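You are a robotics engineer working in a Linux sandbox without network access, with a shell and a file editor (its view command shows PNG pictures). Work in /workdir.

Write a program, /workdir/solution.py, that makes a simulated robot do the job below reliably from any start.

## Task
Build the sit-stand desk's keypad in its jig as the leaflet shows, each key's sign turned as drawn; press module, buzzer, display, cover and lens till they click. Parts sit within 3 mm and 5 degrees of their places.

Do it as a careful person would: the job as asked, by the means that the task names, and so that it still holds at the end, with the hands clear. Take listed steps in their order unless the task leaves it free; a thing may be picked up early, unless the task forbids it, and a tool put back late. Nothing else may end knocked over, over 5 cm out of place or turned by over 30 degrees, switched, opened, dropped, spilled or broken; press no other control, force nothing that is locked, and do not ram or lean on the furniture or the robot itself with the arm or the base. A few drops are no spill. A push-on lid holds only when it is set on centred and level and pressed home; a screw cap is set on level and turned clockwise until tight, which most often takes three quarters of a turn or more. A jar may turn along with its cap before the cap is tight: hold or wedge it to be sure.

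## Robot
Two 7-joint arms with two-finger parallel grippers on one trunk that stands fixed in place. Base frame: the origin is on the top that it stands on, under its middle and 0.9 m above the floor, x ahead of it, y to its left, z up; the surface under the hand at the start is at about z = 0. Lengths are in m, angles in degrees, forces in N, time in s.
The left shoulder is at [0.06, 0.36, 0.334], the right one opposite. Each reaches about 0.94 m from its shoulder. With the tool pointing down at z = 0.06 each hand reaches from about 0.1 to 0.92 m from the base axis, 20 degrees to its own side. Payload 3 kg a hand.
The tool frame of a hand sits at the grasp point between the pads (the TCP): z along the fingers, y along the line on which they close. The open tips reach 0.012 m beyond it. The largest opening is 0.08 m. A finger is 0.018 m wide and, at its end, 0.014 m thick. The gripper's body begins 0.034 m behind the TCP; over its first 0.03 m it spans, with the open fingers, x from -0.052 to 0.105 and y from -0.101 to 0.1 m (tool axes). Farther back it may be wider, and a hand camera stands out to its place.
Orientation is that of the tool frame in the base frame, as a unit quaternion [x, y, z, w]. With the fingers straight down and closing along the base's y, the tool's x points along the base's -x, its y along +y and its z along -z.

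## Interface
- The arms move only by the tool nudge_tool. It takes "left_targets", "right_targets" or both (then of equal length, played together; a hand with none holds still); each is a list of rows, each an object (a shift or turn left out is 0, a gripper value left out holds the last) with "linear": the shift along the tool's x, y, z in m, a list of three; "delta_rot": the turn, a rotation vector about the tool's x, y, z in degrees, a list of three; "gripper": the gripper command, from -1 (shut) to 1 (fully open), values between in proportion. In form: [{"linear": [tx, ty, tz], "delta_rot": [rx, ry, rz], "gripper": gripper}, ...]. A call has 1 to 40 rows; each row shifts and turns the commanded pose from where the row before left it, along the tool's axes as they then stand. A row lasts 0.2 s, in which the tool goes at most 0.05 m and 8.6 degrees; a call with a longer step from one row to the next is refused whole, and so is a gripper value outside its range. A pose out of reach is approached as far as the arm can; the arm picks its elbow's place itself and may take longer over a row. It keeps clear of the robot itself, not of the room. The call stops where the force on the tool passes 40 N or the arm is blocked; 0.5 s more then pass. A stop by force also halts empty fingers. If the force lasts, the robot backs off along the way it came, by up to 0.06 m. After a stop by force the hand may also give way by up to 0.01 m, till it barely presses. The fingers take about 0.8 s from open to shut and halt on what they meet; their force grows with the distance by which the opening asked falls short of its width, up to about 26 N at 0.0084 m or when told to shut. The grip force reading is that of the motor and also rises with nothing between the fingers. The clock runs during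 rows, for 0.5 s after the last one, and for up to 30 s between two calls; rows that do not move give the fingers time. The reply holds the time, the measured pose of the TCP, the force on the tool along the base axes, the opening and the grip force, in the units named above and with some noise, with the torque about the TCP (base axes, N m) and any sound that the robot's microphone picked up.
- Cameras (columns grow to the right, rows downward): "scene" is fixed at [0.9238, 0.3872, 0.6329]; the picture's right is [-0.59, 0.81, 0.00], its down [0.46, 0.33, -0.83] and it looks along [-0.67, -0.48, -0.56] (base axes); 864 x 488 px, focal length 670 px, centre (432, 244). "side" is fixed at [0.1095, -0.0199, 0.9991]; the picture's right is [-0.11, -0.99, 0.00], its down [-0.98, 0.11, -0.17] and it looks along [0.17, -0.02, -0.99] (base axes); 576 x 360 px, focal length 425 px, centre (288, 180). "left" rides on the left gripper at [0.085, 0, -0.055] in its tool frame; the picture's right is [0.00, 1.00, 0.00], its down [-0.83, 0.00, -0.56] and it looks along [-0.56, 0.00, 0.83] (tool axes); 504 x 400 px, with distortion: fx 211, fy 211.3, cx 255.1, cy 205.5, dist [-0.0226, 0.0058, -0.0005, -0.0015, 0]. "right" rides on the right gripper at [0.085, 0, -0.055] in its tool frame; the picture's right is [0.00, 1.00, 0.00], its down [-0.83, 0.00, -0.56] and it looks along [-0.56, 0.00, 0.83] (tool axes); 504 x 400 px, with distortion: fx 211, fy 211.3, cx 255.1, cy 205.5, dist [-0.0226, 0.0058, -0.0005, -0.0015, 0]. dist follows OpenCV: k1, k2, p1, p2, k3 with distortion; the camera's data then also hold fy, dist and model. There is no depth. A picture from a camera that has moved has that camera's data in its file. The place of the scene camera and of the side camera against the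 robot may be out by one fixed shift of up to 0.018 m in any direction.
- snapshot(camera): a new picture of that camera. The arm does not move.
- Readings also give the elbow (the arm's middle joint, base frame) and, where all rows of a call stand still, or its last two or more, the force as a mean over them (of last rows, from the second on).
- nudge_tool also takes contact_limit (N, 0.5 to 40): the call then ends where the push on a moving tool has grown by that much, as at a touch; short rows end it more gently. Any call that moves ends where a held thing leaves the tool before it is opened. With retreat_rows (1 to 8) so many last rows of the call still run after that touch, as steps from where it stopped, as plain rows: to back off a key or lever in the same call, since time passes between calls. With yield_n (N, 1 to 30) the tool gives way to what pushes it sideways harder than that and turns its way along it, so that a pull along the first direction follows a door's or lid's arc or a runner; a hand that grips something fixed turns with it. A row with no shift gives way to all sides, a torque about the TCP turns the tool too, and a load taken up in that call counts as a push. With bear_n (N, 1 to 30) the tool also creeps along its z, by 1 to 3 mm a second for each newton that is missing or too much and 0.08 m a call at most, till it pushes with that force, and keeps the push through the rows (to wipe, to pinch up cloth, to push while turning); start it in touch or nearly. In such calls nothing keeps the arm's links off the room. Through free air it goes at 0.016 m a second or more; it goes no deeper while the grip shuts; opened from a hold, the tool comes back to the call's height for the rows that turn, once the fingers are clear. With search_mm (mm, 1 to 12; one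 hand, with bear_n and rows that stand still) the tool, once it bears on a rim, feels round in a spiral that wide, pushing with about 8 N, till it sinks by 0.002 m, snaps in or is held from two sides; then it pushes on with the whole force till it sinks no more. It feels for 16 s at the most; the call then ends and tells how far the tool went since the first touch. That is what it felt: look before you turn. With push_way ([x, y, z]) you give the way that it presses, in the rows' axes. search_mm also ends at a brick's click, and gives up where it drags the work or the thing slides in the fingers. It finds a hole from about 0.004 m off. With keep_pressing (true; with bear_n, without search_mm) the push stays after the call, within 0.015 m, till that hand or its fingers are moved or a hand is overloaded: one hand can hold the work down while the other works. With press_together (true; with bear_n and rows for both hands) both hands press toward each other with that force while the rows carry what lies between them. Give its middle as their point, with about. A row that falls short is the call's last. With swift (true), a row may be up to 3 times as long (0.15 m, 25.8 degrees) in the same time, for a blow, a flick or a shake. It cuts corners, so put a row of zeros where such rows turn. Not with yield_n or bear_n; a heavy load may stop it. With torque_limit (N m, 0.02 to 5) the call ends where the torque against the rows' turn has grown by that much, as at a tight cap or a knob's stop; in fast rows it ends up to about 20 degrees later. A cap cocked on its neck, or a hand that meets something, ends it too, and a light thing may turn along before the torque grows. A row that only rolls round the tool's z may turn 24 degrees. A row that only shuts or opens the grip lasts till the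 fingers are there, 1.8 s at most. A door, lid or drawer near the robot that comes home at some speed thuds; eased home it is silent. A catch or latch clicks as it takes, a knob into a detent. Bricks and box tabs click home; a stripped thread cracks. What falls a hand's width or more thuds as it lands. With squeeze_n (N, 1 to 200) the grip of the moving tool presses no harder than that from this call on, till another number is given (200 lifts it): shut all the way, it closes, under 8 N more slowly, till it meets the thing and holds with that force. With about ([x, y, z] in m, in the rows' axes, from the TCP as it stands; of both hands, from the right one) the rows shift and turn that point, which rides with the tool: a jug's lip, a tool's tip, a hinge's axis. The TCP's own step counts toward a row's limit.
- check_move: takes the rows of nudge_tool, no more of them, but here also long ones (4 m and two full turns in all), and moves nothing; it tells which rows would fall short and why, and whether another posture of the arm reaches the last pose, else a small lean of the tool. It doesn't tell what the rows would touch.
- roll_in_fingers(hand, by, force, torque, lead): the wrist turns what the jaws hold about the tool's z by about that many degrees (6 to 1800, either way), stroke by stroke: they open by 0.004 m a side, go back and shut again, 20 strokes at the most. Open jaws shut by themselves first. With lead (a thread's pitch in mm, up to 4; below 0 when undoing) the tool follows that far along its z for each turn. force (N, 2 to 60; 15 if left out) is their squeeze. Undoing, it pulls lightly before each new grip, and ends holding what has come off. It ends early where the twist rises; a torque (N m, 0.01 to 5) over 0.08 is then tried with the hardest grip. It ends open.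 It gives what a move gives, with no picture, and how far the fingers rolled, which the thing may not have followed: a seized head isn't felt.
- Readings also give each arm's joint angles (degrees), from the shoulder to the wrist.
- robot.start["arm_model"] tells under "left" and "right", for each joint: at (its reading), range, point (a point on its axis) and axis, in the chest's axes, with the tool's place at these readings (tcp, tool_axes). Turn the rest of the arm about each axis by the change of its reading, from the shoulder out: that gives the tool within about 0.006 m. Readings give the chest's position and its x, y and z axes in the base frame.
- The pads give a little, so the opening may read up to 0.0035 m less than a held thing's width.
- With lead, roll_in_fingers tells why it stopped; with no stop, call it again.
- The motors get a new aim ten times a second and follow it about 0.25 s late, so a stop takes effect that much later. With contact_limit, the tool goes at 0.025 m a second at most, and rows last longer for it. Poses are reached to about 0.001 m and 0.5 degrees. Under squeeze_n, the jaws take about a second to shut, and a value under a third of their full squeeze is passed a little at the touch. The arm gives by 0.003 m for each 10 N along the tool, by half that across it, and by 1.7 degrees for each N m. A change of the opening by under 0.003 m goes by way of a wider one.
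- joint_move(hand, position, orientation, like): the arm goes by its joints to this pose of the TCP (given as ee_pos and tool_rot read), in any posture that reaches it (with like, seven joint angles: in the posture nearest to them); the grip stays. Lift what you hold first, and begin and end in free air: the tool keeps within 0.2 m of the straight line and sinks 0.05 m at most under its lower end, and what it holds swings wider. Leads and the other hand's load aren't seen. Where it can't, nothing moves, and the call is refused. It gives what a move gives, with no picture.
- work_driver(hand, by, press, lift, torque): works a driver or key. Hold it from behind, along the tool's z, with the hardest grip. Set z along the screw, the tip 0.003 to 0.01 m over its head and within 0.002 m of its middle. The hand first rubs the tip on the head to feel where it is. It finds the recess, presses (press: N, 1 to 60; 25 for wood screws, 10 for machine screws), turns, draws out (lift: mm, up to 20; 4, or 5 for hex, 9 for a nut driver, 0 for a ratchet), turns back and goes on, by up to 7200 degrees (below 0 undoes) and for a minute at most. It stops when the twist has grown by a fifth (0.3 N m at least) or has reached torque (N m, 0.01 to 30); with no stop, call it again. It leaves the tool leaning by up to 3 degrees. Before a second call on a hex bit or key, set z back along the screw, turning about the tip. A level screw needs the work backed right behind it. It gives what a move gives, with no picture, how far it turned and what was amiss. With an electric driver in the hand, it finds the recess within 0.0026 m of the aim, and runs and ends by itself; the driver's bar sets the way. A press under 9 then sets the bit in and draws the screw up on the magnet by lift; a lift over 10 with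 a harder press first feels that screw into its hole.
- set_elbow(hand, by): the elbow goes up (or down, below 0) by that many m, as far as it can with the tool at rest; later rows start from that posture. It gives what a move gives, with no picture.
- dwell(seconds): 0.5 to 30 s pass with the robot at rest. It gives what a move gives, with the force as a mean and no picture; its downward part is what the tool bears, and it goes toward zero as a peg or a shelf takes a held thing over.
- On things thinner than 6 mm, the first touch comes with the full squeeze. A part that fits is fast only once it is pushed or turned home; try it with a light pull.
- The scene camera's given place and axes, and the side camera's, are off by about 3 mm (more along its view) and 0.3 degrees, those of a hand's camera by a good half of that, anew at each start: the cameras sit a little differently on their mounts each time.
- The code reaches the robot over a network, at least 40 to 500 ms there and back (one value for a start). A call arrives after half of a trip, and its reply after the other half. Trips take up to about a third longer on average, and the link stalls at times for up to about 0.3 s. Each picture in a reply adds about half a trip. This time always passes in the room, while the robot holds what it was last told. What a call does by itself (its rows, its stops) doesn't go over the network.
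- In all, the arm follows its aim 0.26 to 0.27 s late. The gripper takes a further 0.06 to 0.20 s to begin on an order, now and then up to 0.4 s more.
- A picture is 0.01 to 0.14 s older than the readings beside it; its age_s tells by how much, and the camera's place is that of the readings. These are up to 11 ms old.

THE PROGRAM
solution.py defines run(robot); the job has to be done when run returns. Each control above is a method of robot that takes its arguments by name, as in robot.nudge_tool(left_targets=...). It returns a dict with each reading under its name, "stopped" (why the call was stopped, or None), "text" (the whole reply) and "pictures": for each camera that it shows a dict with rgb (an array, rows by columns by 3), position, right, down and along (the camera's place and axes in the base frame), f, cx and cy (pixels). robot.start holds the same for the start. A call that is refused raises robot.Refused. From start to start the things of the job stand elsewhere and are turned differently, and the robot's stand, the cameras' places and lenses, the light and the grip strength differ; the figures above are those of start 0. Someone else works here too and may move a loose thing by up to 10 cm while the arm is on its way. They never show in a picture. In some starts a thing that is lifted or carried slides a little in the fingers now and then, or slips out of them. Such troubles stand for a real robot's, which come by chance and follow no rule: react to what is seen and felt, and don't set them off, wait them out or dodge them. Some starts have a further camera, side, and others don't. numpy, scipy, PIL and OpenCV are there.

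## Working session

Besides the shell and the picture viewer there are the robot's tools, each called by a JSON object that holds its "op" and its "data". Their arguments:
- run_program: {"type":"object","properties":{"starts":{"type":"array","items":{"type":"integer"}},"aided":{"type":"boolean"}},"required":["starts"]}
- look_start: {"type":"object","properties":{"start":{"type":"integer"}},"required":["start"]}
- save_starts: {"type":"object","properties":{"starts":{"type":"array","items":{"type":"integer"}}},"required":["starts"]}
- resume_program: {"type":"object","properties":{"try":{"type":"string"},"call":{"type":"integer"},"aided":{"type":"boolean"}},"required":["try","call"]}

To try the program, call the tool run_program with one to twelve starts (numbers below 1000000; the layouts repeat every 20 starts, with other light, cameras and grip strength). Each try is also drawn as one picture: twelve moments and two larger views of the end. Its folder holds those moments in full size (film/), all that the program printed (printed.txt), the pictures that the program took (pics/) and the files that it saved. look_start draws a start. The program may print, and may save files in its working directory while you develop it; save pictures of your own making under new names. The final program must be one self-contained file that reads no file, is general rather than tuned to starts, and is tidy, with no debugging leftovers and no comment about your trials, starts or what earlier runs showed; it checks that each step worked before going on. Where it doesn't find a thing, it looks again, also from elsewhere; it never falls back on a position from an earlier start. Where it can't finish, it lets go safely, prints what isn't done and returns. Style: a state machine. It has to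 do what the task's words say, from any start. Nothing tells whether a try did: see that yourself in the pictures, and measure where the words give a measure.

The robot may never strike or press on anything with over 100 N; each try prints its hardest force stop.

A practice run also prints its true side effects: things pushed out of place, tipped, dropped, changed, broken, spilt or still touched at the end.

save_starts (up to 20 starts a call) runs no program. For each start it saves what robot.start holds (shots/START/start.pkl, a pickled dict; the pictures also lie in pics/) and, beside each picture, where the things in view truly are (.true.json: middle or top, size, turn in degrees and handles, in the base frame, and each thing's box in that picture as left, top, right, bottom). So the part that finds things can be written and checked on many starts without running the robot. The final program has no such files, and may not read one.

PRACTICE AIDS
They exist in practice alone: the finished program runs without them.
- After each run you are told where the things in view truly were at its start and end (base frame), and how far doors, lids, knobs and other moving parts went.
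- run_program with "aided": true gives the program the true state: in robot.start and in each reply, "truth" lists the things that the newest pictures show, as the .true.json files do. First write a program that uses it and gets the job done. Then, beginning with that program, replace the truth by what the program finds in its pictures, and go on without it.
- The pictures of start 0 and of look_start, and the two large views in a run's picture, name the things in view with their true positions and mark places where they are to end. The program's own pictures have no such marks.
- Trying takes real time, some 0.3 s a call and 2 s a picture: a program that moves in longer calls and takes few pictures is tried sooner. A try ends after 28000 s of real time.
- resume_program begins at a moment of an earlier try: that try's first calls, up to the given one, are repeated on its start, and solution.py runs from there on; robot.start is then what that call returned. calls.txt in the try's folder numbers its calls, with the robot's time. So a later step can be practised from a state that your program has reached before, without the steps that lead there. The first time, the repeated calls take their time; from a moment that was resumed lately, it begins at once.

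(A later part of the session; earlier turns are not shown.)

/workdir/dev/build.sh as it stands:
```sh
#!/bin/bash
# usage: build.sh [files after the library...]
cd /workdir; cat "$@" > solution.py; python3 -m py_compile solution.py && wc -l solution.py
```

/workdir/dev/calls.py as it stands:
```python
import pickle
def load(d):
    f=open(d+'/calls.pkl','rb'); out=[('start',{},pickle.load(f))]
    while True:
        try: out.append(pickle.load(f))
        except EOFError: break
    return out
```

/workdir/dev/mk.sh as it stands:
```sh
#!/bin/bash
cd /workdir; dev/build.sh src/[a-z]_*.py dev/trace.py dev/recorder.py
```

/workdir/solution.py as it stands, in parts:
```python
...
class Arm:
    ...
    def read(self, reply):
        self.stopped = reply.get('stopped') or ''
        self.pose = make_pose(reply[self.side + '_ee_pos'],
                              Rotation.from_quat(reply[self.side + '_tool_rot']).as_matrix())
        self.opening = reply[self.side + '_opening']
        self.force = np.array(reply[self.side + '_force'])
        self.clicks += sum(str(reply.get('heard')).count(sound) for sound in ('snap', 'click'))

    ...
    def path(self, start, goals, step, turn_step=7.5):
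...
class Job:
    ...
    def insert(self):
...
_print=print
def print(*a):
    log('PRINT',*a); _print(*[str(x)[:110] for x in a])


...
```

{"op": "run_program", "data": {"starts": [20,21], "aided": true}}

```text
start 20: the program crashed; ended at 0 s after 0 calls; force stops 0; side effects: none; picture: runs/013_start20/film.png
truly, at the start (base frame, m): circuit board middle [0.43, 0.085, 0.019], turned -90.0 degrees; key dome middle [0.428, -0.05, 0.013], turned -112.0 degrees; key dome middle [0.367, 0.257, 0.013], turned 53.0 degrees; key dome middle [0.262, 0.181, 0.013], turned 91.0 degrees; key dome middle [0.305, 0.059, 0.013], turned -161.0 degrees; key frame middle [0.214, 0.258, 0.013], turned -15.0 degrees; arrow keycap middle [0.327, -0.077, 0.016], turned -171.0 degrees; arrow keycap middle [0.2, -0.346, 0.016], turned -29.0 degrees; sit keycap middle [0.341, -0.143, 0.016], turned 82.0 degrees; stand keycap middle [0.358, -0.005, 0.016], turned 141.0 degrees; radio module middle [0.336, 0.106, 0.013], turned -151.0 degrees; buzzer middle [0.368, 0.151, 0.013], turned -95.0 degrees; height display middle [0.284, 0.107, 0.013], turned -11.0 degrees; keypad cover middle [0.453, -0.18, 0.015], turned 87.0 degrees; display lens middle [0.34, -0.312, 0.019], turned -90.0 degrees; spray bottle trigger middle [0.689, 0.221, 0.225], turned to -0.0 degrees (shut 0.0, open 20.0)
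truly, at the end (base frame, m): circuit board middle [0.43, 0.085, 0.019], turned -90.0 degrees; key dome middle [0.428, -0.05, 0.013], turned -112.0 degrees; key dome middle [0.367, 0.257, 0.013], turned 53.0 degrees; key dome middle [0.262, 0.181, 0.013], turned 91.0 degrees; key dome middle [0.305, 0.059, 0.013], turned -161.0 degrees; key frame middle [0.214, 0.258, 0.013], turned -15.0 degrees; arrow keycap middle [0.327, -0.077, 0.016], turned -171.0 degrees; arrow keycap middle [0.2, -0.346, 0.016], turned -29.0 degrees; sit keycap middle [0.341, -0.143, 0.016], turned 82.0 degrees; stand keycap middle [0.358, -0.005, 0.016], turned 141.0 degrees; radio module middle [0.336, 0.106, 0.013], turned -151.0 degrees; buzzer middle [0.368, 0.151, 0.013], turned -95.0 degrees; height display middle [0.284, 0.107, 0.013], turned -11.0 degrees; keypad cover middle [0.453, -0.18, 0.015], turned 87.0 degrees; display lens middle [0.34, -0.312, 0.019], turned -90.0 degrees; spray bottle trigger middle [0.689, 0.221, 0.225], turned to -0.0 degrees (shut 0.0, open 20.0)
truly, parts that move: spray bottle trigger turns from 0 (shut) to 20 (open) degrees: -0 at the start, -0 to -0 on the way, -0 at the end
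Traceback (most recent call last):
  File "solution.py", line 1834, in run
    _run(rec)
    ~~~~^^^^^
  File "solution.py", line 1747, in run
    Job(robot).run()
    ~~~~~~~~~~~~~~^^
  File "solution.py", line 1352, in run
    state = getattr(self, state.name.lower())()
  File "solution.py", line 1755, in g
    b=before(*a,**k) if before else None
      ~~~~~~^^^^^^^^
  File "solution.py", line 1763, in f
    log(f'{name} #{REC._n} t={REC.clock} cpu={_time.process_time():.0f} {job.arm.side} {job.step.kind.name if job.step else ""}')
    ~~~^^^^^^^^^^^^^^^^^^^^^^^^^^^^^^^^^^^^^^^^^^^^^^^^^^^^^^^^^^^^^^^^^^^^^^^^^^^^^^^^^^^^^^^^^^^^^^^^^^^^^^^^^^^^^^^^^^^^^^^^^^
  File "solution.py", line 1812, in log
    print(*[np.round(x, 4).tolist() if isinstance(x, np.ndarray) else (round(float(x), 4) if isinstance(x, float) else x) for x in a], file=_LOG)
    ~~~~~^^^^^^^^^^^^^^^^^^^^^^^^^^^^^^^^^^^^^^^^^^^^^^^^^^^^^^^^^^^^^^^^^^^^^^^^^^^^^^^^^^^^^^^^^^^^^^^^^^^^^^^^^^^^^^^^^^^^^^^^^^^^^^^^^^^^^^^^
TypeError: print() got an unexpected keyword argument 'file'

During handling of the above exception, another exception occurred:

Traceback (most recent call last):
  File "solution.py", line 1836, in run
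    log(_tb.format_exc()); _print(_tb.format_exc()[-600:])
    ~~~^^^^^^^^^^^^^^^^^^
  File "solution.py", line 1812, in log
    print(*[np.round(x, 4).tolist() if isinstance(x, np.ndarray) else (round(float(x), 4) if isinstance(x, float) else x) for x in a], file=_LOG)
    ~~~~~^^^^^^^^^^^^^^^^^^^^^^^^^^^^^^^^^^^^^^^^^^^^^^^^^^^^^^^^^^^^^^^^^^^^^^^^^^^^^^^^^^^^^^^^^^^^^^^^^^^^^^^^^^^^^^^^^^^^^^^^^^^^^^^^^^^^^^^^
TypeError: print() got an unexpected keyword argument 'file'

start 21: the program crashed; ended at 0 s after 0 calls; force stops 0; side effects: none; picture: runs/013_start21/film.png
truly, at the start (base frame, m): circuit board middle [0.43, 0.185, 0.019], turned -90.0 degrees; key dome middle [0.239, 0.281, 0.013], turned 90.0 degrees; key dome middle [0.389, 0.057, 0.013], turned -119.0 degrees; key dome middle [0.374, 0.006, 0.013], turned -109.0 degrees; key dome middle [0.337, 0.246, 0.013], turned 18.0 degrees; key frame middle [0.245, 0.359, 0.013], turned -174.0 degrees; arrow keycap middle [0.353, -0.052, 0.016], turned -42.0 degrees; arrow keycap middle [0.265, -0.31, 0.008], turned -172.0 degrees; sit keycap middle [0.428, 0.052, 0.016], turned -103.0 degrees; stand keycap middle [0.371, -0.112, 0.016], turned 26.0 degrees; radio module middle [0.339, 0.107, 0.013], turned 54.0 degrees; buzzer middle [0.325, 0.045, 0.013], turned 61.0 degrees; height display middle [0.29, -0.084, 0.013], turned -5.0 degrees; keypad cover middle [0.43, -0.085, 0.015], turned -90.0 degrees; display lens middle [0.34, -0.212, 0.019], turned -90.0 degrees; spray bottle trigger middle [0.73, 0.375, 0.225], turned to -0.0 degrees (shut 0.0, open 20.0)
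truly, at the end (base frame, m): circuit board middle [0.43, 0.185, 0.019], turned -90.0 degrees; key dome middle [0.239, 0.281, 0.013], turned 90.0 degrees; key dome middle [0.389, 0.057, 0.013], turned -119.0 degrees; key dome middle [0.374, 0.006, 0.013], turned -109.0 degrees; key dome middle [0.337, 0.246, 0.013], turned 18.0 degrees; key frame middle [0.245, 0.359, 0.013], turned -174.0 degrees; arrow keycap middle [0.353, -0.052, 0.016], turned -42.0 degrees; arrow keycap middle [0.265, -0.31, 0.008], turned -172.0 degrees; sit keycap middle [0.428, 0.052, 0.016], turned -103.0 degrees; stand keycap middle [0.371, -0.112, 0.016], turned 26.0 degrees; radio module middle [0.339, 0.107, 0.013], turned 54.0 degrees; buzzer middle [0.325, 0.045, 0.013], turned 61.0 degrees; height display middle [0.29, -0.084, 0.013], turned -5.0 degrees; keypad cover middle [0.43, -0.085, 0.015], turned -90.0 degrees; display lens middle [0.34, -0.212, 0.019], turned -90.0 degrees; spray bottle trigger middle [0.73, 0.375, 0.225], turned to -0.0 degrees (shut 0.0, open 20.0)
truly, parts that move: spray bottle trigger turns from 0 (shut) to 20 (open) degrees: -0 at the start, -0 to -0 on the way, -0 at the end
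Traceback (most recent call last):
  File "solution.py", line 1834, in run
    _run(rec)
    ~~~~^^^^^
  File "solution.py", line 1747, in run
    Job(robot).run()
    ~~~~~~~~~~~~~~^^
  File "solution.py", line 1352, in run
    state = getattr(self, state.name.lower())()
  File "solution.py", line 1755, in g
    b=before(*a,**k) if before else None
      ~~~~~~^^^^^^^^
  File "solution.py", line 1763, in f
    log(f'{name} #{REC._n} t={REC.clock} cpu={_time.process_time():.0f} {job.arm.side} {job.step.kind.name if job.step else ""}')
    ~~~^^^^^^^^^^^^^^^^^^^^^^^^^^^^^^^^^^^^^^^^^^^^^^^^^^^^^^^^^^^^^^^^^^^^^^^^^^^^^^^^^^^^^^^^^^^^^^^^^^^^^^^^^^^^^^^^^^^^^^^^^^
  File "solution.py", line 1812, in log
    print(*[np.round(x, 4).tolist() if isinstance(x, np.ndarray) else (round(float(x), 4) if isinstance(x, float) else x) for x in a], file=_LOG)
    ~~~~~^^^^^^^^^^^^^^^^^^^^^^^^^^^^^^^^^^^^^^^^^^^^^^^^^^^^^^^^^^^^^^^^^^^^^^^^^^^^^^^^^^^^^^^^^^^^^^^^^^^^^^^^^^^^^^^^^^^^^^^^^^^^^^^^^^^^^^^^
TypeError: print() got an unexpected keyword argument 'file'

During handling of the above exception, another exception occurred:

Traceback (most recent call last):
  File "solution.py", line 1836, in run
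    log(_tb.format_exc()); _print(_tb.format_exc()[-600:])
    ~~~^^^^^^^^^^^^^^^^^^
  File "solution.py", line 1812, in log
    print(*[np.round(x, 4).tolist() if isinstance(x, np.ndarray) else (round(float(x), 4) if isinstance(x, float) else x) for x in a], file=_LOG)
    ~~~~~^^^^^^^^^^^^^^^^^^^^^^^^^^^^^^^^^^^^^^^^^^^^^^^^^^^^^^^^^^^^^^^^^^^^^^^^^^^^^^^^^^^^^^^^^^^^^^^^^^^^^^^^^^^^^^^^^^^^^^^^^^^^^^^^^^^^^^^^
TypeError: print() got an unexpected keyword argument 'file'
```

```bash
cd /workdir && python3 - <<'E'
s=open('dev/recorder.py').read()
s=s.replace("    print(*[np.round(x, 4)","    _print(*[np.round(x, 4)")
open('dev/recorder.py','w').write(s)
E
dev/mk.sh; cat > dev/replay.py <<'E'
# runs solution.py against a recorded try, as far as the calls agree (finds Python errors, reproduces decisions)
import sys,os,runpy; sys.path.insert(0,'/workdir/dev')
from calls import load
c=load(sys.argv[1]); os.makedirs('/tmp/rp',exist_ok=True); os.chdir('/tmp/rp')
class R:
    class Refused(Exception): pass
    start=c[0][2]; i=0
    def __getattr__(s,name):
        def f(**kw):
            s.i+=1
            if s.i>=len(c) or c[s.i][0]!=name: print('diverged at',s.i,name); os._exit(0)
            return c[s.i][2]
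        return f
runpy.run_path('/workdir/solution.py')['run'](R())
E
python3 dev/replay.py runs/012_start22; cat /tmp/rp/log.txt
```

```text
1837 solution.py
CLEAR_VIEW #0 t=0 cpu=0 right 
PRINT Preparing: the hand did not arrive
RECOVER #1 t=2.8 cpu=0 right 
CLEAR_VIEW #2 t=8.3 cpu=0 right 
```

{"op": "run_program", "data": {"starts": [20], "aided": true}}

```text
start 20: the program ran to its end; ended at 2459 s after 3621 calls; force stops 0; side effects: none; picture: runs/014_start20/film.png
truly, at the start (base frame, m): circuit board middle [0.43, 0.085, 0.019], turned -90.0 degrees; key dome middle [0.428, -0.05, 0.013], turned -112.0 degrees; key dome middle [0.367, 0.257, 0.013], turned 53.0 degrees; key dome middle [0.262, 0.181, 0.013], turned 91.0 degrees; key dome middle [0.305, 0.059, 0.013], turned -161.0 degrees; key frame middle [0.214, 0.258, 0.013], turned -15.0 degrees; arrow keycap middle [0.327, -0.077, 0.016], turned -171.0 degrees; arrow keycap middle [0.2, -0.346, 0.016], turned -29.0 degrees; sit keycap middle [0.341, -0.143, 0.016], turned 82.0 degrees; stand keycap middle [0.358, -0.005, 0.016], turned 141.0 degrees; radio module middle [0.336, 0.106, 0.013], turned -151.0 degrees; buzzer middle [0.368, 0.151, 0.013], turned -95.0 degrees; height display middle [0.284, 0.107, 0.013], turned -11.0 degrees; keypad cover middle [0.453, -0.18, 0.015], turned 87.0 degrees; display lens middle [0.34, -0.312, 0.019], turned -90.0 degrees; spray bottle trigger middle [0.689, 0.221, 0.225], turned to -0.0 degrees (shut 0.0, open 20.0)
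truly, at the end (base frame, m): circuit board middle [0.25, -0.05, 0.017], turned -90.0 degrees; key dome middle [0.249, -0.062, 0.021], turned -106.0 degrees; key dome middle [0.249, -0.13, 0.021], turned -7.0 degrees; key dome middle [0.25, -0.097, 0.021], turned 170.0 degrees; key dome middle [0.249, -0.028, 0.021], turned 123.0 degrees; key frame middle [0.25, -0.08, 0.021], turned -90.0 degrees; arrow keycap middle [0.249, -0.029, 0.03], turned -90.0 degrees; arrow keycap middle [0.2, -0.346, 0.016], turned -29.0 degrees; sit keycap middle [0.341, -0.143, 0.016], turned 82.0 degrees; stand keycap middle [0.358, -0.005, 0.016], turned 141.0 degrees; radio module middle [0.235, 0.038, 0.021], turned -90.0 degrees; buzzer middle [0.235, 0.006, 0.021], turned -98.0 degrees; height display middle [0.259, 0.018, 0.021], turned 91.0 degrees; keypad cover middle [0.453, -0.18, 0.015], turned 87.0 degrees; display lens middle [0.34, -0.312, 0.019], turned -90.0 degrees; sponge middle [0.43, 0.41, 0.016]
truly, parts that move: spray bottle trigger turns from 0 (shut) to 20 (open) degrees: -0 at the start, -0 to -0 on the way, -0 at the end
key dome: it is not home
key dome: it is not home
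key dome: it is not home
key dome: stopped in row 12 (left hand): the held thing left the tool; the commanded pose is now the measured 
Not done: arrow key, sit key, stand key, cover, lens
```

```bash
cd /workdir && wc -l runs/014_start20/log.txt; head -150 runs/014_start20/log.txt | cut -c1-190; tail -1 runs/014_start20/log.txt
```

```text
2959 runs/014_start20/log.txt
CLEAR_VIEW #0 t=0 cpu=0 right 
FIND_LEAFLET #2 t=10.4 cpu=0 left 
SURVEY #10 t=19.7 cpu=1 right 
   [47 check] right hand would fall short: row 2, 3, 4, 5, 6, 7 (row 2: the arm would meet the robot's body; short by 0.039 m and 9.0 degrees; a
   jig 250.39 -50.00 15.84 0.02 -0.12 -90.14 [-0.3375, 0.3562, -1.3557, 0.0612, -0.114, -0.0675, 0.0467]
   jig 250.13 -49.88 15.72 0.02 -0.02 -89.95 [0.4613, 1.8446, 1.1939, -0.008, 0.052, -0.0695, 0.0182]
   found key frame 214.41 258.05 8.88 -0.10 0.19 164.43 0.95
   found cover 453.29 -179.67 8.93 0.11 0.30 87.18 0.91
   found circuit board 430.11 85.06 17.15 0.00 -0.00 -89.93 0.88
   found key dome 428.35 -49.94 8.96 0.00 -0.00 -0.00 0.87
   found key dome 367.28 256.93 9.14 0.00 0.00 0.00 0.79
   found key dome 262.30 180.98 9.22 0.00 -0.00 0.00 0.78
   found lens 340.81 -311.95 16.90 -0.00 0.00 90.13 0.77
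   found stand key 358.35 -4.75 9.00 -0.00 -0.00 140.83 0.76
   found sit key 341.22 -143.06 9.01 0.00 -0.00 81.98 0.76
   found key dome 305.24 59.14 9.14 0.00 0.00 0.00 0.74
   found display 284.03 107.07 9.11 -0.00 -0.00 169.32 0.87
   found buzzer 368.09 151.12 9.16 -0.00 0.00 0.00 0.80
   found arrow key 327.28 -77.03 8.86 0.00 -0.00 -170.60 0.80
   found radio module 336.28 106.21 8.81 -0.00 -0.00 29.64 0.77
   found arrow key 200.46 -345.92 8.87 0.00 0.00 -29.21 0.74
NEXT_STEP #127 t=162.8 cpu=29 right 
CHOOSE_GRASP #127 t=162.8 cpu=29 right circuit board
   plan right circuit board direct cost 0.6 open 64 grasp 430.11 85.06 28.15 0.00 -0.00 90.07
INSPECT #129 t=162.8 cpu=29 right circuit board
   measure circuit board 430.14 85.08 16.54 0.01 0.00 -89.95 0.84 moved 0.6 2
CHOOSE_GRASP #137 t=195.2 cpu=29 right circuit board
   plan right circuit board direct cost -1.2 open 64 grasp 430.14 85.08 27.54 0.01 0.00 90.05
PICK #139 t=195.2 cpu=30 right circuit board
   feel True {'limit': 4, 'step': 0.004} 430.60 84.30 35.20 0.00 0.16 90.00 [0.0, 0.4, 0.2]
   settle [0.4, 0.3, 0.6] 0.5
   feel True {'limit': 4, 'step': 0.002} 430.20 84.90 27.20 0.16 -0.49 89.84 [0.2, 0.3, 0.9]
   settle [0.2, 0.0, 0.5] 0.2
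   closed 49.5
   feel True {'limit': 8, 'step': 0.004} 430.10 85.10 39.80 0.00 0.16 89.92 [0.3, -0.7, -0.2]
CARRY #152 t=215.4 cpu=30 right circuit board
   inhand [-0.0, 0.1, -0.5] [-0.0, -0.0, -0.0] 0.93 284
   inhand [-0.0, 0.1, -0.4] [-0.0, -0.0, -0.0] 0.93 283
INSERT #155 t=218.5 cpu=30 right circuit board
   settle [0.3, -0.1, 0.2] 0.3
   feel False {} -0.17 -0.58 1.74 -0.08 -0.24 -0.11 [-0.7, 0.1, 0.0]
CHECK #164 t=232.0 cpu=30 right circuit board
   placed circuit board -0.22 -0.45 -0.51 -0.04 -0.05 0.23 0.88 2
NEXT_STEP #169 t=235.6 cpu=30 right circuit board
CHOOSE_GRASP #169 t=235.6 cpu=30 right radio module
   plan right radio module direct cost 0.4 open 26 grasp 336.28 106.21 24.31 -0.00 -0.00 29.64
INSPECT #171 t=235.6 cpu=30 right radio module
   measure radio module 336.17 106.21 8.76 0.00 -0.00 30.18 0.65 moved 0.1 2
CHOOSE_GRASP #179 t=246.8 cpu=30 right radio module
   plan right radio module direct cost -1.3 open 26 grasp 336.17 106.21 24.26 0.00 -0.00 30.18
PICK #181 t=246.8 cpu=30 right radio module
   feel True {'limit': 4, 'step': 0.004} 334.60 107.10 32.40 0.22 0.06 30.38 [0.0, 0.5, 0.4]
   settle [-0.5, -0.4, 0.7] 0.3
   feel True {'limit': 4, 'step': 0.002} 336.10 106.70 25.30 -0.25 0.05 30.13 [0.5, 1.2, -0.1]
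   settle [-0.5, 0.1, -0.4] 0.5
   closed 10.7
   feel True {'limit': 8, 'step': 0.004} 335.80 105.60 36.10 0.17 -0.19 30.60 [-0.1, -0.6, -0.5]
CARRY #196 t=269.0 cpu=30 right radio module
   inhand [-0.3, -0.0, -0.2] [-0.0, 0.9, 0.0] 0.55 37
   inhand [-0.3, -0.0, -0.6] [-0.0, -1.7, 0.0] 0.79 38
   guide circuit board -0.04 -0.49 -1.29 -0.04 -0.05 0.05
INSERT #199 t=272.6 cpu=30 right radio module
   settle [-0.6, -0.4, -0.1] 0.2
   [206 nudge] heard: snap
   feel False {} -0.26 0.41 -0.34 -0.08 0.15 0.16 [0.0, 0.0, 0.8]
   bear None {} -0.56 0.21 -0.34 -0.08 0.15 0.16 [0.3, -0.9, 3.0]
CHECK #210 t=289.4 cpu=30 right radio module
   guide circuit board -0.63 -0.62 -1.32 -0.04 -0.05 0.12
   placed radio module -0.53 -0.13 -0.34 1.40 1.35 0.69 0.86 2
NEXT_STEP #215 t=292.9 cpu=30 right radio module
CHOOSE_GRASP #215 t=292.9 cpu=30 right buzzer
   plan right buzzer direct cost 0.4 open 25 grasp 368.09 151.12 24.66 -0.00 0.00 90.00
INSPECT #217 t=292.9 cpu=30 right buzzer
   measure buzzer 368.09 150.94 9.16 -0.00 0.00 0.00 0.76 moved 0.2 2
CHOOSE_GRASP #225 t=302.7 cpu=31 right buzzer
   plan right buzzer direct cost -1.2 open 25 grasp 368.09 150.94 24.66 -0.00 0.00 90.00
PICK #227 t=302.7 cpu=31 right buzzer
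   feel True {'limit': 4, 'step': 0.004} 367.90 150.20 31.00 -0.16 -0.00 90.16 [0.1, -0.6, 0.7]
   settle [0.1, -0.0, -0.4] 0.4
   feel True {'limit': 4, 'step': 0.002} 368.30 150.90 24.40 -0.16 0.00 89.68 [-0.2, 0.5, -0.7]
   settle [0.2, -0.0, -0.3] 0.4
   closed 10.0
   feel True {'limit': 8, 'step': 0.004} 368.20 151.10 35.80 0.32 -0.16 89.68 [0.4, 0.3, 0.5]
CARRY #236 t=317.7 cpu=31 right buzzer
   inhand [-0.2, 0.0, -0.2] [0.0, 3.2, -0.0] 0.85 37
   inhand [-1.4, 0.0, 0.7] [0.0, 2.8, -0.0] 0.89 38
   guide circuit board -0.51 -0.71 -1.32 -0.04 -0.05 0.05
INSERT #239 t=320.4 cpu=31 right buzzer
   settle [-0.5, -1.1, -0.6] 0.2
   [246 nudge] heard: snap
   feel False {} 0.98 -0.41 -0.04 0.16 -0.16 0.00 [-0.5, 0.4, 0.9]
   bear None {} 1.04 -0.61 -0.04 0.16 -0.00 0.00 [0.8, 1.5, 1.0]
CHECK #250 t=337.5 cpu=31 right buzzer
   guide circuit board 0.23 -0.56 -1.34 -0.04 -0.05 0.24
   placed buzzer 0.19 -0.33 0.40 -0.38 -1.93 0.00 0.74 2
NEXT_STEP #255 t=341.1 cpu=31 right buzzer
CHOOSE_GRASP #255 t=341.1 cpu=31 right display
   plan right display direct cost 0.7 open 60 grasp 284.03 107.07 24.61 -0.00 -0.00 79.32
INSPECT #257 t=341.1 cpu=31 right display
   measure display 284.19 106.87 8.88 0.00 -0.00 169.79 0.74 moved 0.4 2
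CHOOSE_GRASP #265 t=350.7 cpu=31 right display
   plan right display direct cost -0.8 open 60 grasp 284.19 106.87 24.38 0.00 -0.00 79.79
PICK #267 t=350.7 cpu=31 right display
   feel True {'limit': 4, 'step': 0.004} 283.20 106.40 30.90 -0.29 0.35 79.45 [0.8, 1.3, 0.2]
   settle [0.2, 0.0, 0.4] 0.2
   feel True {'limit': 4, 'step': 0.002} 284.60 107.60 24.10 -0.01 -0.16 79.70 [0.0, 0.3, -0.1]
   settle [-0.1, -0.3, 0.3] 0.2
   closed 44.9
   feel True {'limit': 8, 'step': 0.004} 284.40 106.30 36.20 -0.40 0.12 79.70 [-0.8, 0.3, -0.3]
CARRY #282 t=373.3 cpu=31 right display
   inhand [-0.0, 0.0, 0.0] [-0.0, 0.5, 0.0] 0.78 108
   inhand [-0.0, 0.0, -0.1] [-0.0, -0.1, 0.0] 0.78 108
   guide circuit board 0.40 -0.58 -1.32 -0.03 -0.05 0.38
INSERT #285 t=378.0 cpu=32 right display
   settle [-0.0, -0.4, -0.0] 0.4
   [292 nudge] heard: snap
   feel False {} 0.79 -0.37 0.28 -0.07 0.11 0.02 [-0.7, -0.2, 0.2]
   bear None {} 0.49 -0.66 0.18 -0.07 0.11 0.02 [0.3, 0.1, 0.5]
CHECK #296 t=394.5 cpu=32 right display
   guide circuit board 0.96 -0.75 -1.31 -0.03 -0.05 -0.11
   placed display -0.04 -0.18 0.25 0.38 -0.18 0.45 0.89 2
NEXT_STEP #301 t=398.1 cpu=32 right display
CHOOSE_GRASP #301 t=398.1 cpu=32 right key dome
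   plan right key dome direct cost 0.2 open 30 grasp 305.24 59.14 24.14 0.00 0.00 165.00
INSPECT #303 t=398.1 cpu=32 right key dome
   measure key dome 305.13 58.87 9.03 0.00 0.00 -0.00 0.79 moved 0.3 2
CHOOSE_GRASP #311 t=408.1 cpu=32 right key dome
   plan right key dome direct cost -1.4 open 30 grasp 305.13 58.87 24.03 0.00 0.00 165.00
PICK #313 t=408.1 cpu=33 right key dome
   feel True {'limit': 4, 'step': 0.004} 305.60 58.40 31.80 0.21 -0.14 164.60 [0.1, 0.1, -0.5]
   settle [0.4, 0.3, 0.3] 0.4
   feel True {'limit': 4, 'step': 0.002} 305.40 59.00 24.50 -0.07 0.36 164.94 [-0.1, -0.3, 0.2]
   settle [0.3, 0.1, 0.5] 0.4
   closed 14.6
   feel True {'limit': 8, 'step': 0.004} 305.10 59.80 35.20 -0.36 -0.07 164.94 [-0.7, -0.3, 0.6]
CARRY #323 t=424.9 cpu=33 right key dome
   inhand [-0.2, 0.1, -0.6] [0.0, -1.8, 0.0] 0.76 77
   inhand [-0.3, 0.1, -0.5] [0.0, -1.9, 0.0] 0.75 77
   guide circuit board 0.90 -0.98 -1.28 -0.03 -0.05 -0.18
INSERT #326 t=429.0 cpu=33 right key dome
   settle [-0.5, -0.1, -0.1] 0.1
   feel False {} 0.53 0.95 -0.07 0.08 0.08 -0.04 [0.0, -0.3, 0.7]
CHECK #335 t=441.9 cpu=33 right key dome
   guide circuit board 0.90 -0.26 -1.28 -0.03 -0.04 0.07
   placed key dome -0.00 0.48 0.09 -0.94 1.25 -0.00 0.77 2
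NEXT_STEP #340 t=445.5 cpu=33 right key dome
CHOOSE_GRASP #340 t=445.5 cpu=33 right key dome
   plan right key dome direct cost 0.2 open 30 grasp 428.35 -49.94 23.96 0.00 -0.00 90.00
INSPECT #342 t=445.5 cpu=34 right key dome
   measure key dome 428.07 -49.72 8.83 0.00 0.00 -0.01 0.83 moved 0.4 2
real s 3366 cpu s 68 calls 3621
```

```bash
cd /workdir && sed -n '150,420p' runs/014_start20/log.txt | grep -vE "feel True|settle|^CHOOSE|^NEXT|^PICK|^INSPECT|^CARRY|closed" | cut -c1-170 | head -150
```

```text
   measure key dome 428.07 -49.72 8.83 0.00 0.00 -0.01 0.83 moved 0.4 2
   plan right key dome direct cost -1.4 open 30 grasp 428.07 -49.72 23.83 0.00 0.00 89.99
   inhand [-0.1, 0.0, -0.6] [0.0, -0.6, 0.0] 0.74 73
   inhand [0.7, 0.1, -1.3] [0.0, -0.5, -0.0] 0.73 70
   guide circuit board 0.93 -0.32 -1.25 -0.03 -0.05 0.05
INSERT #369 t=479.9 cpu=35 right key dome
   feel False {} -0.21 0.15 -0.27 0.00 0.24 -0.01 [-0.7, 0.1, 0.8]
CHECK #377 t=491.4 cpu=35 right key dome
   guide circuit board 0.65 -0.33 -1.27 -0.03 -0.04 0.00
   placed key dome -0.28 -0.06 0.17 -0.73 0.49 -0.00 0.78 2
   plan right key dome direct cost 0.5 open 30 grasp 262.30 180.98 24.22 0.00 -0.00 90.00
   measure key dome 262.15 181.07 9.24 0.00 0.00 -0.00 0.83 moved 0.2 2
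   plan right key dome direct cost -1.1 open 30 grasp 262.15 181.07 24.24 0.00 0.00 90.00
   inhand [-0.2, 0.2, -0.1] [0.0, -0.7, 0.0] 0.75 73
   inhand [-1.4, 0.2, 0.8] [0.0, -1.5, 0.0] 0.74 75
   guide circuit board 0.83 -0.28 -1.25 -0.03 -0.04 0.03
INSERT #409 t=527.5 cpu=36 right key dome
   feel False {} -0.22 -0.53 1.44 -0.24 -0.08 -0.23 [0.5, 0.1, -0.1]
   [417 nudge] the right tool went since the first touch: [0.0021, 0.0002, 0.0001] | stopped in row 8 (right hand): it sank and bears again, or is held from two sides; th
   bear None {'search_mm': 3} -0.30 1.75 0.44 -0.32 -0.16 0.42 [-1.3, -1.6, 2.1]
CHECK #419 t=546.6 cpu=36 right key dome
   guide circuit board 0.83 -0.28 -1.25 -0.03 -0.04 0.03
   placed key dome -0.80 2.00 0.23 -0.64 0.64 -0.00 0.79 2
PRINT key dome: it is not home
RECOVER #424 t=550.1 cpu=36 right key dome
   plan right key dome direct cost 0.9 open 30 grasp 252.13 -96.14 32.02 0.64 0.64 89.98
   measure key dome 251.76 -95.89 16.97 0.64 0.64 -90.07 0.77 moved 0.2 2
   plan right key dome direct cost -0.6 open 30 grasp 251.93 -96.06 31.97 0.64 0.64 89.93
   inhand [-0.1, -0.0, -0.2] [0.0, -0.5, 0.0] 0.73 75
   inhand [0.6, -0.0, -0.8] [0.0, 0.0, -0.0] 0.72 72
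   guide circuit board 0.32 0.80 -1.24 -0.04 -0.04 0.17
INSERT #454 t=586.0 cpu=37 right key dome
   feel False {} -1.15 0.16 2.08 -0.17 0.34 0.03 [0.3, 0.7, 0.0]
   [462 nudge] the right tool went since the first touch: [-0.0029, 0.0006, -0.0019] | stopped in row 8 (right hand): it sank and bears again, or is held from two sides; 
   bear None {'search_mm': 3} -1.49 -3.48 0.08 0.06 -0.69 0.15 [0.8, -1.6, 3.4]
CHECK #464 t=607.9 cpu=37 right key dome
   guide circuit board 0.82 -1.07 -1.25 -0.03 -0.04 0.12
   placed key dome -2.07 -0.64 0.32 -0.10 0.40 -0.00 0.72 2
PRINT key dome: it is not home
RECOVER #469 t=611.5 cpu=37 right key dome
   plan right key dome direct cost 0.5 open 30 grasp 248.64 -94.79 32.12 0.40 0.10 105.07
   measure key dome 248.53 -94.53 16.93 0.40 0.10 -89.84 0.72 moved 0.3 2
   plan right key dome direct cost -1.2 open 30 grasp 248.56 -94.64 31.93 0.40 0.10 105.16
   inhand [-0.2, 0.1, -0.6] [0.0, -1.3, 0.0] 0.73 75
   inhand [-0.9, 0.1, -0.1] [0.0, -1.5, 0.0] 0.75 76
   guide circuit board 1.03 -1.25 -1.25 -0.03 -0.04 0.09
INSERT #494 t=642.6 cpu=38 right key dome
   feel False {} 0.16 0.20 1.83 0.16 -0.02 -0.16 [-0.6, 0.3, 1.1]
   [502 nudge] the right tool went since the first touch: [0.0024, 0.0027, -0.0021] | stopped in row 8 (right hand): it sank and bears again, or is held from two sides; t
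   bear None {'search_mm': 3} -2.36 2.54 -0.57 -0.08 0.06 0.49 [-1.5, -1.0, 0.2]
CHECK #504 t=665.0 cpu=38 right key dome
   guide circuit board 1.03 -1.25 -1.25 -0.03 -0.04 0.09
   placed key dome -2.52 2.51 0.35 -0.31 0.07 -0.00 0.74 2
PRINT key dome: it is not home
RECOVER #509 t=668.9 cpu=38 right key dome
   plan right key dome shift cost 0.2 open 30 grasp 251.62 -94.45 29.25 -0.00 0.31 90.04
   measure key dome 251.91 -94.42 17.11 0.07 0.31 -90.02 0.75 moved 0.4 2
   plan right key dome shift cost -1.3 open 30 grasp 251.98 -94.42 29.21 0.00 0.31 89.98
LAY_DOWN #533 t=697.7 cpu=39 right key dome
   feel False {} 355.30 79.00 21.70 -0.16 -0.00 90.08 [0.8, 0.5, 0.9]
   plan right key dome direct cost -1.2 open 30 grasp 355.30 79.27 23.51 -0.17 -0.00 89.66
   measure key dome 355.37 78.85 9.19 0.00 0.00 -90.35 0.83 moved 0.8 2
   plan right key dome direct cost -1.2 open 30 grasp 355.37 78.85 24.19 0.00 0.00 89.65
   inhand [-0.2, 0.1, -0.4] [-0.0, -1.0, -0.0] 0.77 74
   inhand [-1.2, 0.1, 0.3] [-0.0, -1.4, -0.0] 0.76 77
   guide circuit board 1.03 -1.25 -1.25 -0.03 -0.04 0.09
INSERT #568 t=740.0 cpu=40 right key dome
   feel False {} -0.94 -0.10 2.29 0.16 0.08 0.10 [0.3, 0.9, 1.8]
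   [575 nudge] the right tool went since the first touch: [0.001, -0.0021, -0.0019] | stopped in row 8 (right hand): it sank and bears again, or is held from two sides; t
   bear None {'search_mm': 3} 1.00 1.13 0.39 0.24 0.33 0.91 [-0.1, 0.2, 1.9]
CHECK #577 t=760.0 cpu=40 right key dome
   guide circuit board 1.08 -0.13 -1.28 -0.03 -0.04 0.13
   placed key dome 0.04 0.02 -0.19 -0.96 1.34 0.00 0.74 2
   plan left key dome direct cost 0.9 open 30 grasp 367.28 256.93 24.14 0.00 0.00 0.00
   measure key dome 367.65 257.37 9.14 0.00 -0.00 -0.00 0.84 moved 0.6 2
   plan left key dome direct cost -1.2 open 30 grasp 367.65 257.37 24.14 0.00 -0.00 -0.00
   [608 nudge] stopped in row 12 (left hand): the held thing left the tool; the commanded pose is now the measured one
PRINT key dome: stopped in row 12 (left hand): the held thing left the tool; the commanded pose is now the measured one
RECOVER #608 t=802.7 cpu=41 left key dome
SEARCH #611 t=807.2 cpu=41 left key dome
   found key dome 327.34 124.80 9.05 0.00 -0.00 -0.00 0.83
   plan left key dome direct cost 0.3 open 30 grasp 327.34 124.80 24.05 0.00 -0.00 -60.00
   measure key dome 327.04 124.62 9.21 0.00 -0.00 -0.01 0.82 moved 0.4 2
   plan left key dome direct cost -1.3 open 30 grasp 327.04 124.62 24.21 0.00 -0.00 -60.01
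   inhand [-0.2, 0.3, -0.9] [0.0, -0.7, 0.0] 0.75 73
   inhand [0.5, 0.3, -1.4] [0.0, -0.3, -0.0] 0.74 73
   guide circuit board 0.96 0.22 -1.23 -0.03 -0.04 -0.14
INSERT #650 t=852.1 cpu=42 left key dome
   feel False {} -0.37 -0.74 -0.59 -0.08 -0.02 0.10 [-0.5, -0.2, 0.8]
CHECK #659 t=865.0 cpu=42 left key dome
   guide circuit board 0.74 0.47 -1.22 -0.03 -0.04 -0.14
   placed key dome -0.19 -0.49 0.54 -1.22 -1.03 -0.00 0.72 2
   [666 check] left hand would fall short: row 4, 5, 6 (row 4: joint 4 at its end (1 is at the shoulder); short by 0.027 m and 5.0 degrees; no cl
   [667 check] left hand would fall short: row 8, 9 (row 8: the arm would meet the robot's body; short by 0.055 m and 0.0 degrees; no clear postu
   [669 check] left hand would fall short: row 4, 5, 6 (row 4: joint 4 at its end (1 is at the shoulder); short by 0.028 m and 7.0 degrees; anoth
   [670 check] left hand would fall short: row 7, 8, 9 (row 7: the arm would meet the robot's body; short by 0.018 m and 0.0 degrees; another pos
   plan right key frame direct cost 1.7 open 60 grasp 214.46 258.08 24.38 -0.10 0.19 164.43
   measure key frame 214.16 258.06 8.82 -0.00 -0.00 164.54 0.88 moved 0.3 2
   plan right key frame direct cost -0.9 open 60 grasp 214.16 258.06 24.32 -0.00 -0.00 164.54
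   inhand [-0.3, 0.1, -0.1] [-0.1, 0.1, -0.1] 0.85 263
   inhand [-0.3, 0.1, -0.1] [-0.1, 0.1, -0.1] 0.85 263
   guide circuit board 0.74 0.47 -1.22 -0.03 -0.04 -0.14
INSERT #698 t=916.3 cpu=43 right key frame
   feel False {} 0.43 0.36 0.22 -0.00 0.06 0.02 [-0.4, -0.2, 0.2]
CHECK #707 t=930.4 cpu=43 right key frame
   guide circuit board 0.74 0.47 -1.22 -0.03 -0.04 -0.14
   placed key frame 0.02 0.42 0.17 0.17 0.15 0.27 0.89 2
   plan right arrow key direct cost 0.4 open 36 grasp 327.28 -77.03 28.86 0.00 -0.00 9.40
   measure arrow key 327.54 -76.84 8.81 0.00 0.00 -170.72 0.74 moved 0.3 2
   plan right arrow key direct cost -1.3 open 36 grasp 327.54 -76.84 28.81 0.00 0.00 9.28
   inhand [-0.0, -0.1, -0.8] [-0.0, 0.5, 0.0] 0.78 93
   inhand [-0.5, -0.0, -0.4] [-0.0, 0.2, 0.0] 0.76 93
   guide key frame 29.83 0.60 0.95 0.17 0.15 0.11
INSERT #734 t=963.1 cpu=44 right arrow key
   feel False {} -0.53 0.98 5.91 -0.08 -0.00 -0.06 [0.0, 0.3, -0.3]
   [742 nudge] the right tool went since the first touch: [-0.0025, 0.0002, -0.0054] | stopped in row 8 (right hand): it sank and bears again, or is held from two sides; 
   bear None {'search_mm': 3} -0.93 -1.72 0.11 -0.08 -0.00 -0.06 [-0.6, -1.3, 1.5]
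CHECK #744 t=980.1 cpu=44 right arrow key
   guide key frame 29.68 -0.37 0.92 0.17 0.15 0.33
   placed arrow key -0.91 -0.10 1.30 0.39 1.78 -0.30 0.83 2
   [751 check] right hand would fall short: row 3, 4, 5 (row 3: joint 1, 4 at its end (1 is at the shoulder); short by 0.056 m and 19.0 degrees; 
   [752 check] right hand would fall short: row 8, 9, 10 (row 8: joint 4 at its end (1 is at the shoulder); short by 0.035 m and 0.0 degrees; no 
   [756 check] left hand would fall short: row 15, 16 (row 15: the arm would meet the robot's body; short by 0.063 m and 14.0 degrees; no clear p
   [757 check] left hand would fall short: row 13, 14 (row 13: the arm would meet the other arm; short by 0.025 m and 0.0 degrees; no clear postu
   [759 check] right hand would fall short: row 2, 3, 4, 5 (row 2: joint 2, 4 at its end (1 is at the shoulder); short by 0.041 m and 19.0 degree
   [760 check] right hand would fall short: row 12, 13, 14 (row 12: joint 4 at its end (1 is at the shoulder); short by 0.036 m and 0.0 degrees; 
   [762 check] left hand would fall short: row 14, 15, 16 (row 14: the arm would meet the robot's body; short by 0.048 m and 1.0 degrees; no clea
   [763 check] left hand would fall short: row 13, 14 (row 13: the arm would meet the other arm; short by 0.037 m and 0.0 degrees; no clear postu
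   [764 check] right hand would fall short: row 2, 3, 4, 5 (row 2: joint 2, 4 at its end (1 is at the shoulder); short by 0.041 m and 7.0 degrees
   [765 check] right hand would fall short: row 10, 11, 12 (row 10: joint 4 at its end (1 is at the shoulder); short by 0.034 m and 0.0 degrees; 
   [766 check] right hand would fall short: row 2, 3, 4, 5 (row 2: joint 2, 4 at its end (1 is at the shoulder); short by 0.041 m and 4.0 degrees
   [767 check] right hand would fall short: row 10, 11, 12 (row 10: joint 4 at its end (1 is at the shoulder); short by 0.036 m and 0.0 degrees; 
   [768 check] right hand would fall short: row 2, 3, 4, 5 (row 2: joint 2, 4 at its end (1 is at the shoulder); short by 0.012 m and 1.0 degrees
   [769 check] right hand would fall short: row 10, 11, 12 (row 10: joint 4 at its end (1 is at the shoulder); short by 0.012 m and 0.0 degrees; 
   [770 check] right hand would fall short: row 2, 3, 4, 5 (row 2: joint 4 at its end (1 is at the shoulder); short by 0.046 m and 9.0 degrees; n
   [771 check] right hand would fall short: row 10, 11, 12 (row 10: joint 4 at its end (1 is at the shoulder); short by 0.009 m and 0.0 degrees; 
   [772 check] left hand would fall short: row 14, 15, 16 (row 14: the arm would meet the robot's body; short by 0.048 m and 1.0 degrees; no clea
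   [773 check] left hand would fall short: row 13, 14 (row 13: the arm would meet the other arm; short by 0.037 m and 0.0 degrees; no clear postu
   [774 check] left hand would fall short: row 15, 16 (row 15: the arm would meet the robot's body; short by 0.065 m and 8.0 degrees; no clear po
   [775 check] left hand would fall short: row 13, 14 (row 13: the arm would meet the other arm; short by 0.05 m and 0.0 degrees; no clear postur
   [776 check] right hand would fall short: row 3, 4, 5 (row 3: joint 4 at its end (1 is at the shoulder); short by 0.053 m and 5.0 degrees; no c
   [777 check] right hand would fall short: row 11, 12 (row 11: joint 4 at its end (1 is at the shoulder); short by 0.046 m and 0.0 degrees; no c
   [778 check] right hand would fall short: row 2, 3, 4, 5 (row 2: joint 2, 4 at its end (1 is at the shoulder); short by 0.041 m and 19.0 degree
   [779 check] right hand would fall short: row 12, 13, 14 (row 12: joint 4 at its end (1 is at the shoulder); short by 0.035 m and 0.0 degrees; 
   [780 check] right hand would fall short: row 2, 3, 4, 5 (row 2: joint 4 at its end (1 is at the shoulder); short by 0.047 m and 9.0 degrees; n
   [781 check] right hand would fall short: row 11, 12 (row 11: joint 4 at its end (1 is at the shoulder); short by 0.045 m and 0.0 degrees; no c
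   [782 check] right hand would fall short: row 2, 3, 4, 5 (row 2: joint 4 at its end (1 is at the shoulder); short by 0.039 m and 7.0 degrees; n
   [783 check] right hand would fall short: row 11, 12 (row 11: joint 4 at its end (1 is at the shoulder); short by 0.073 m and 0.0 degrees; no c
   [784 check] left hand would fall short: row 15, 16 (row 15: the arm would meet the robot's body; short by 0.062 m and 13.0 degrees; no clear p
```

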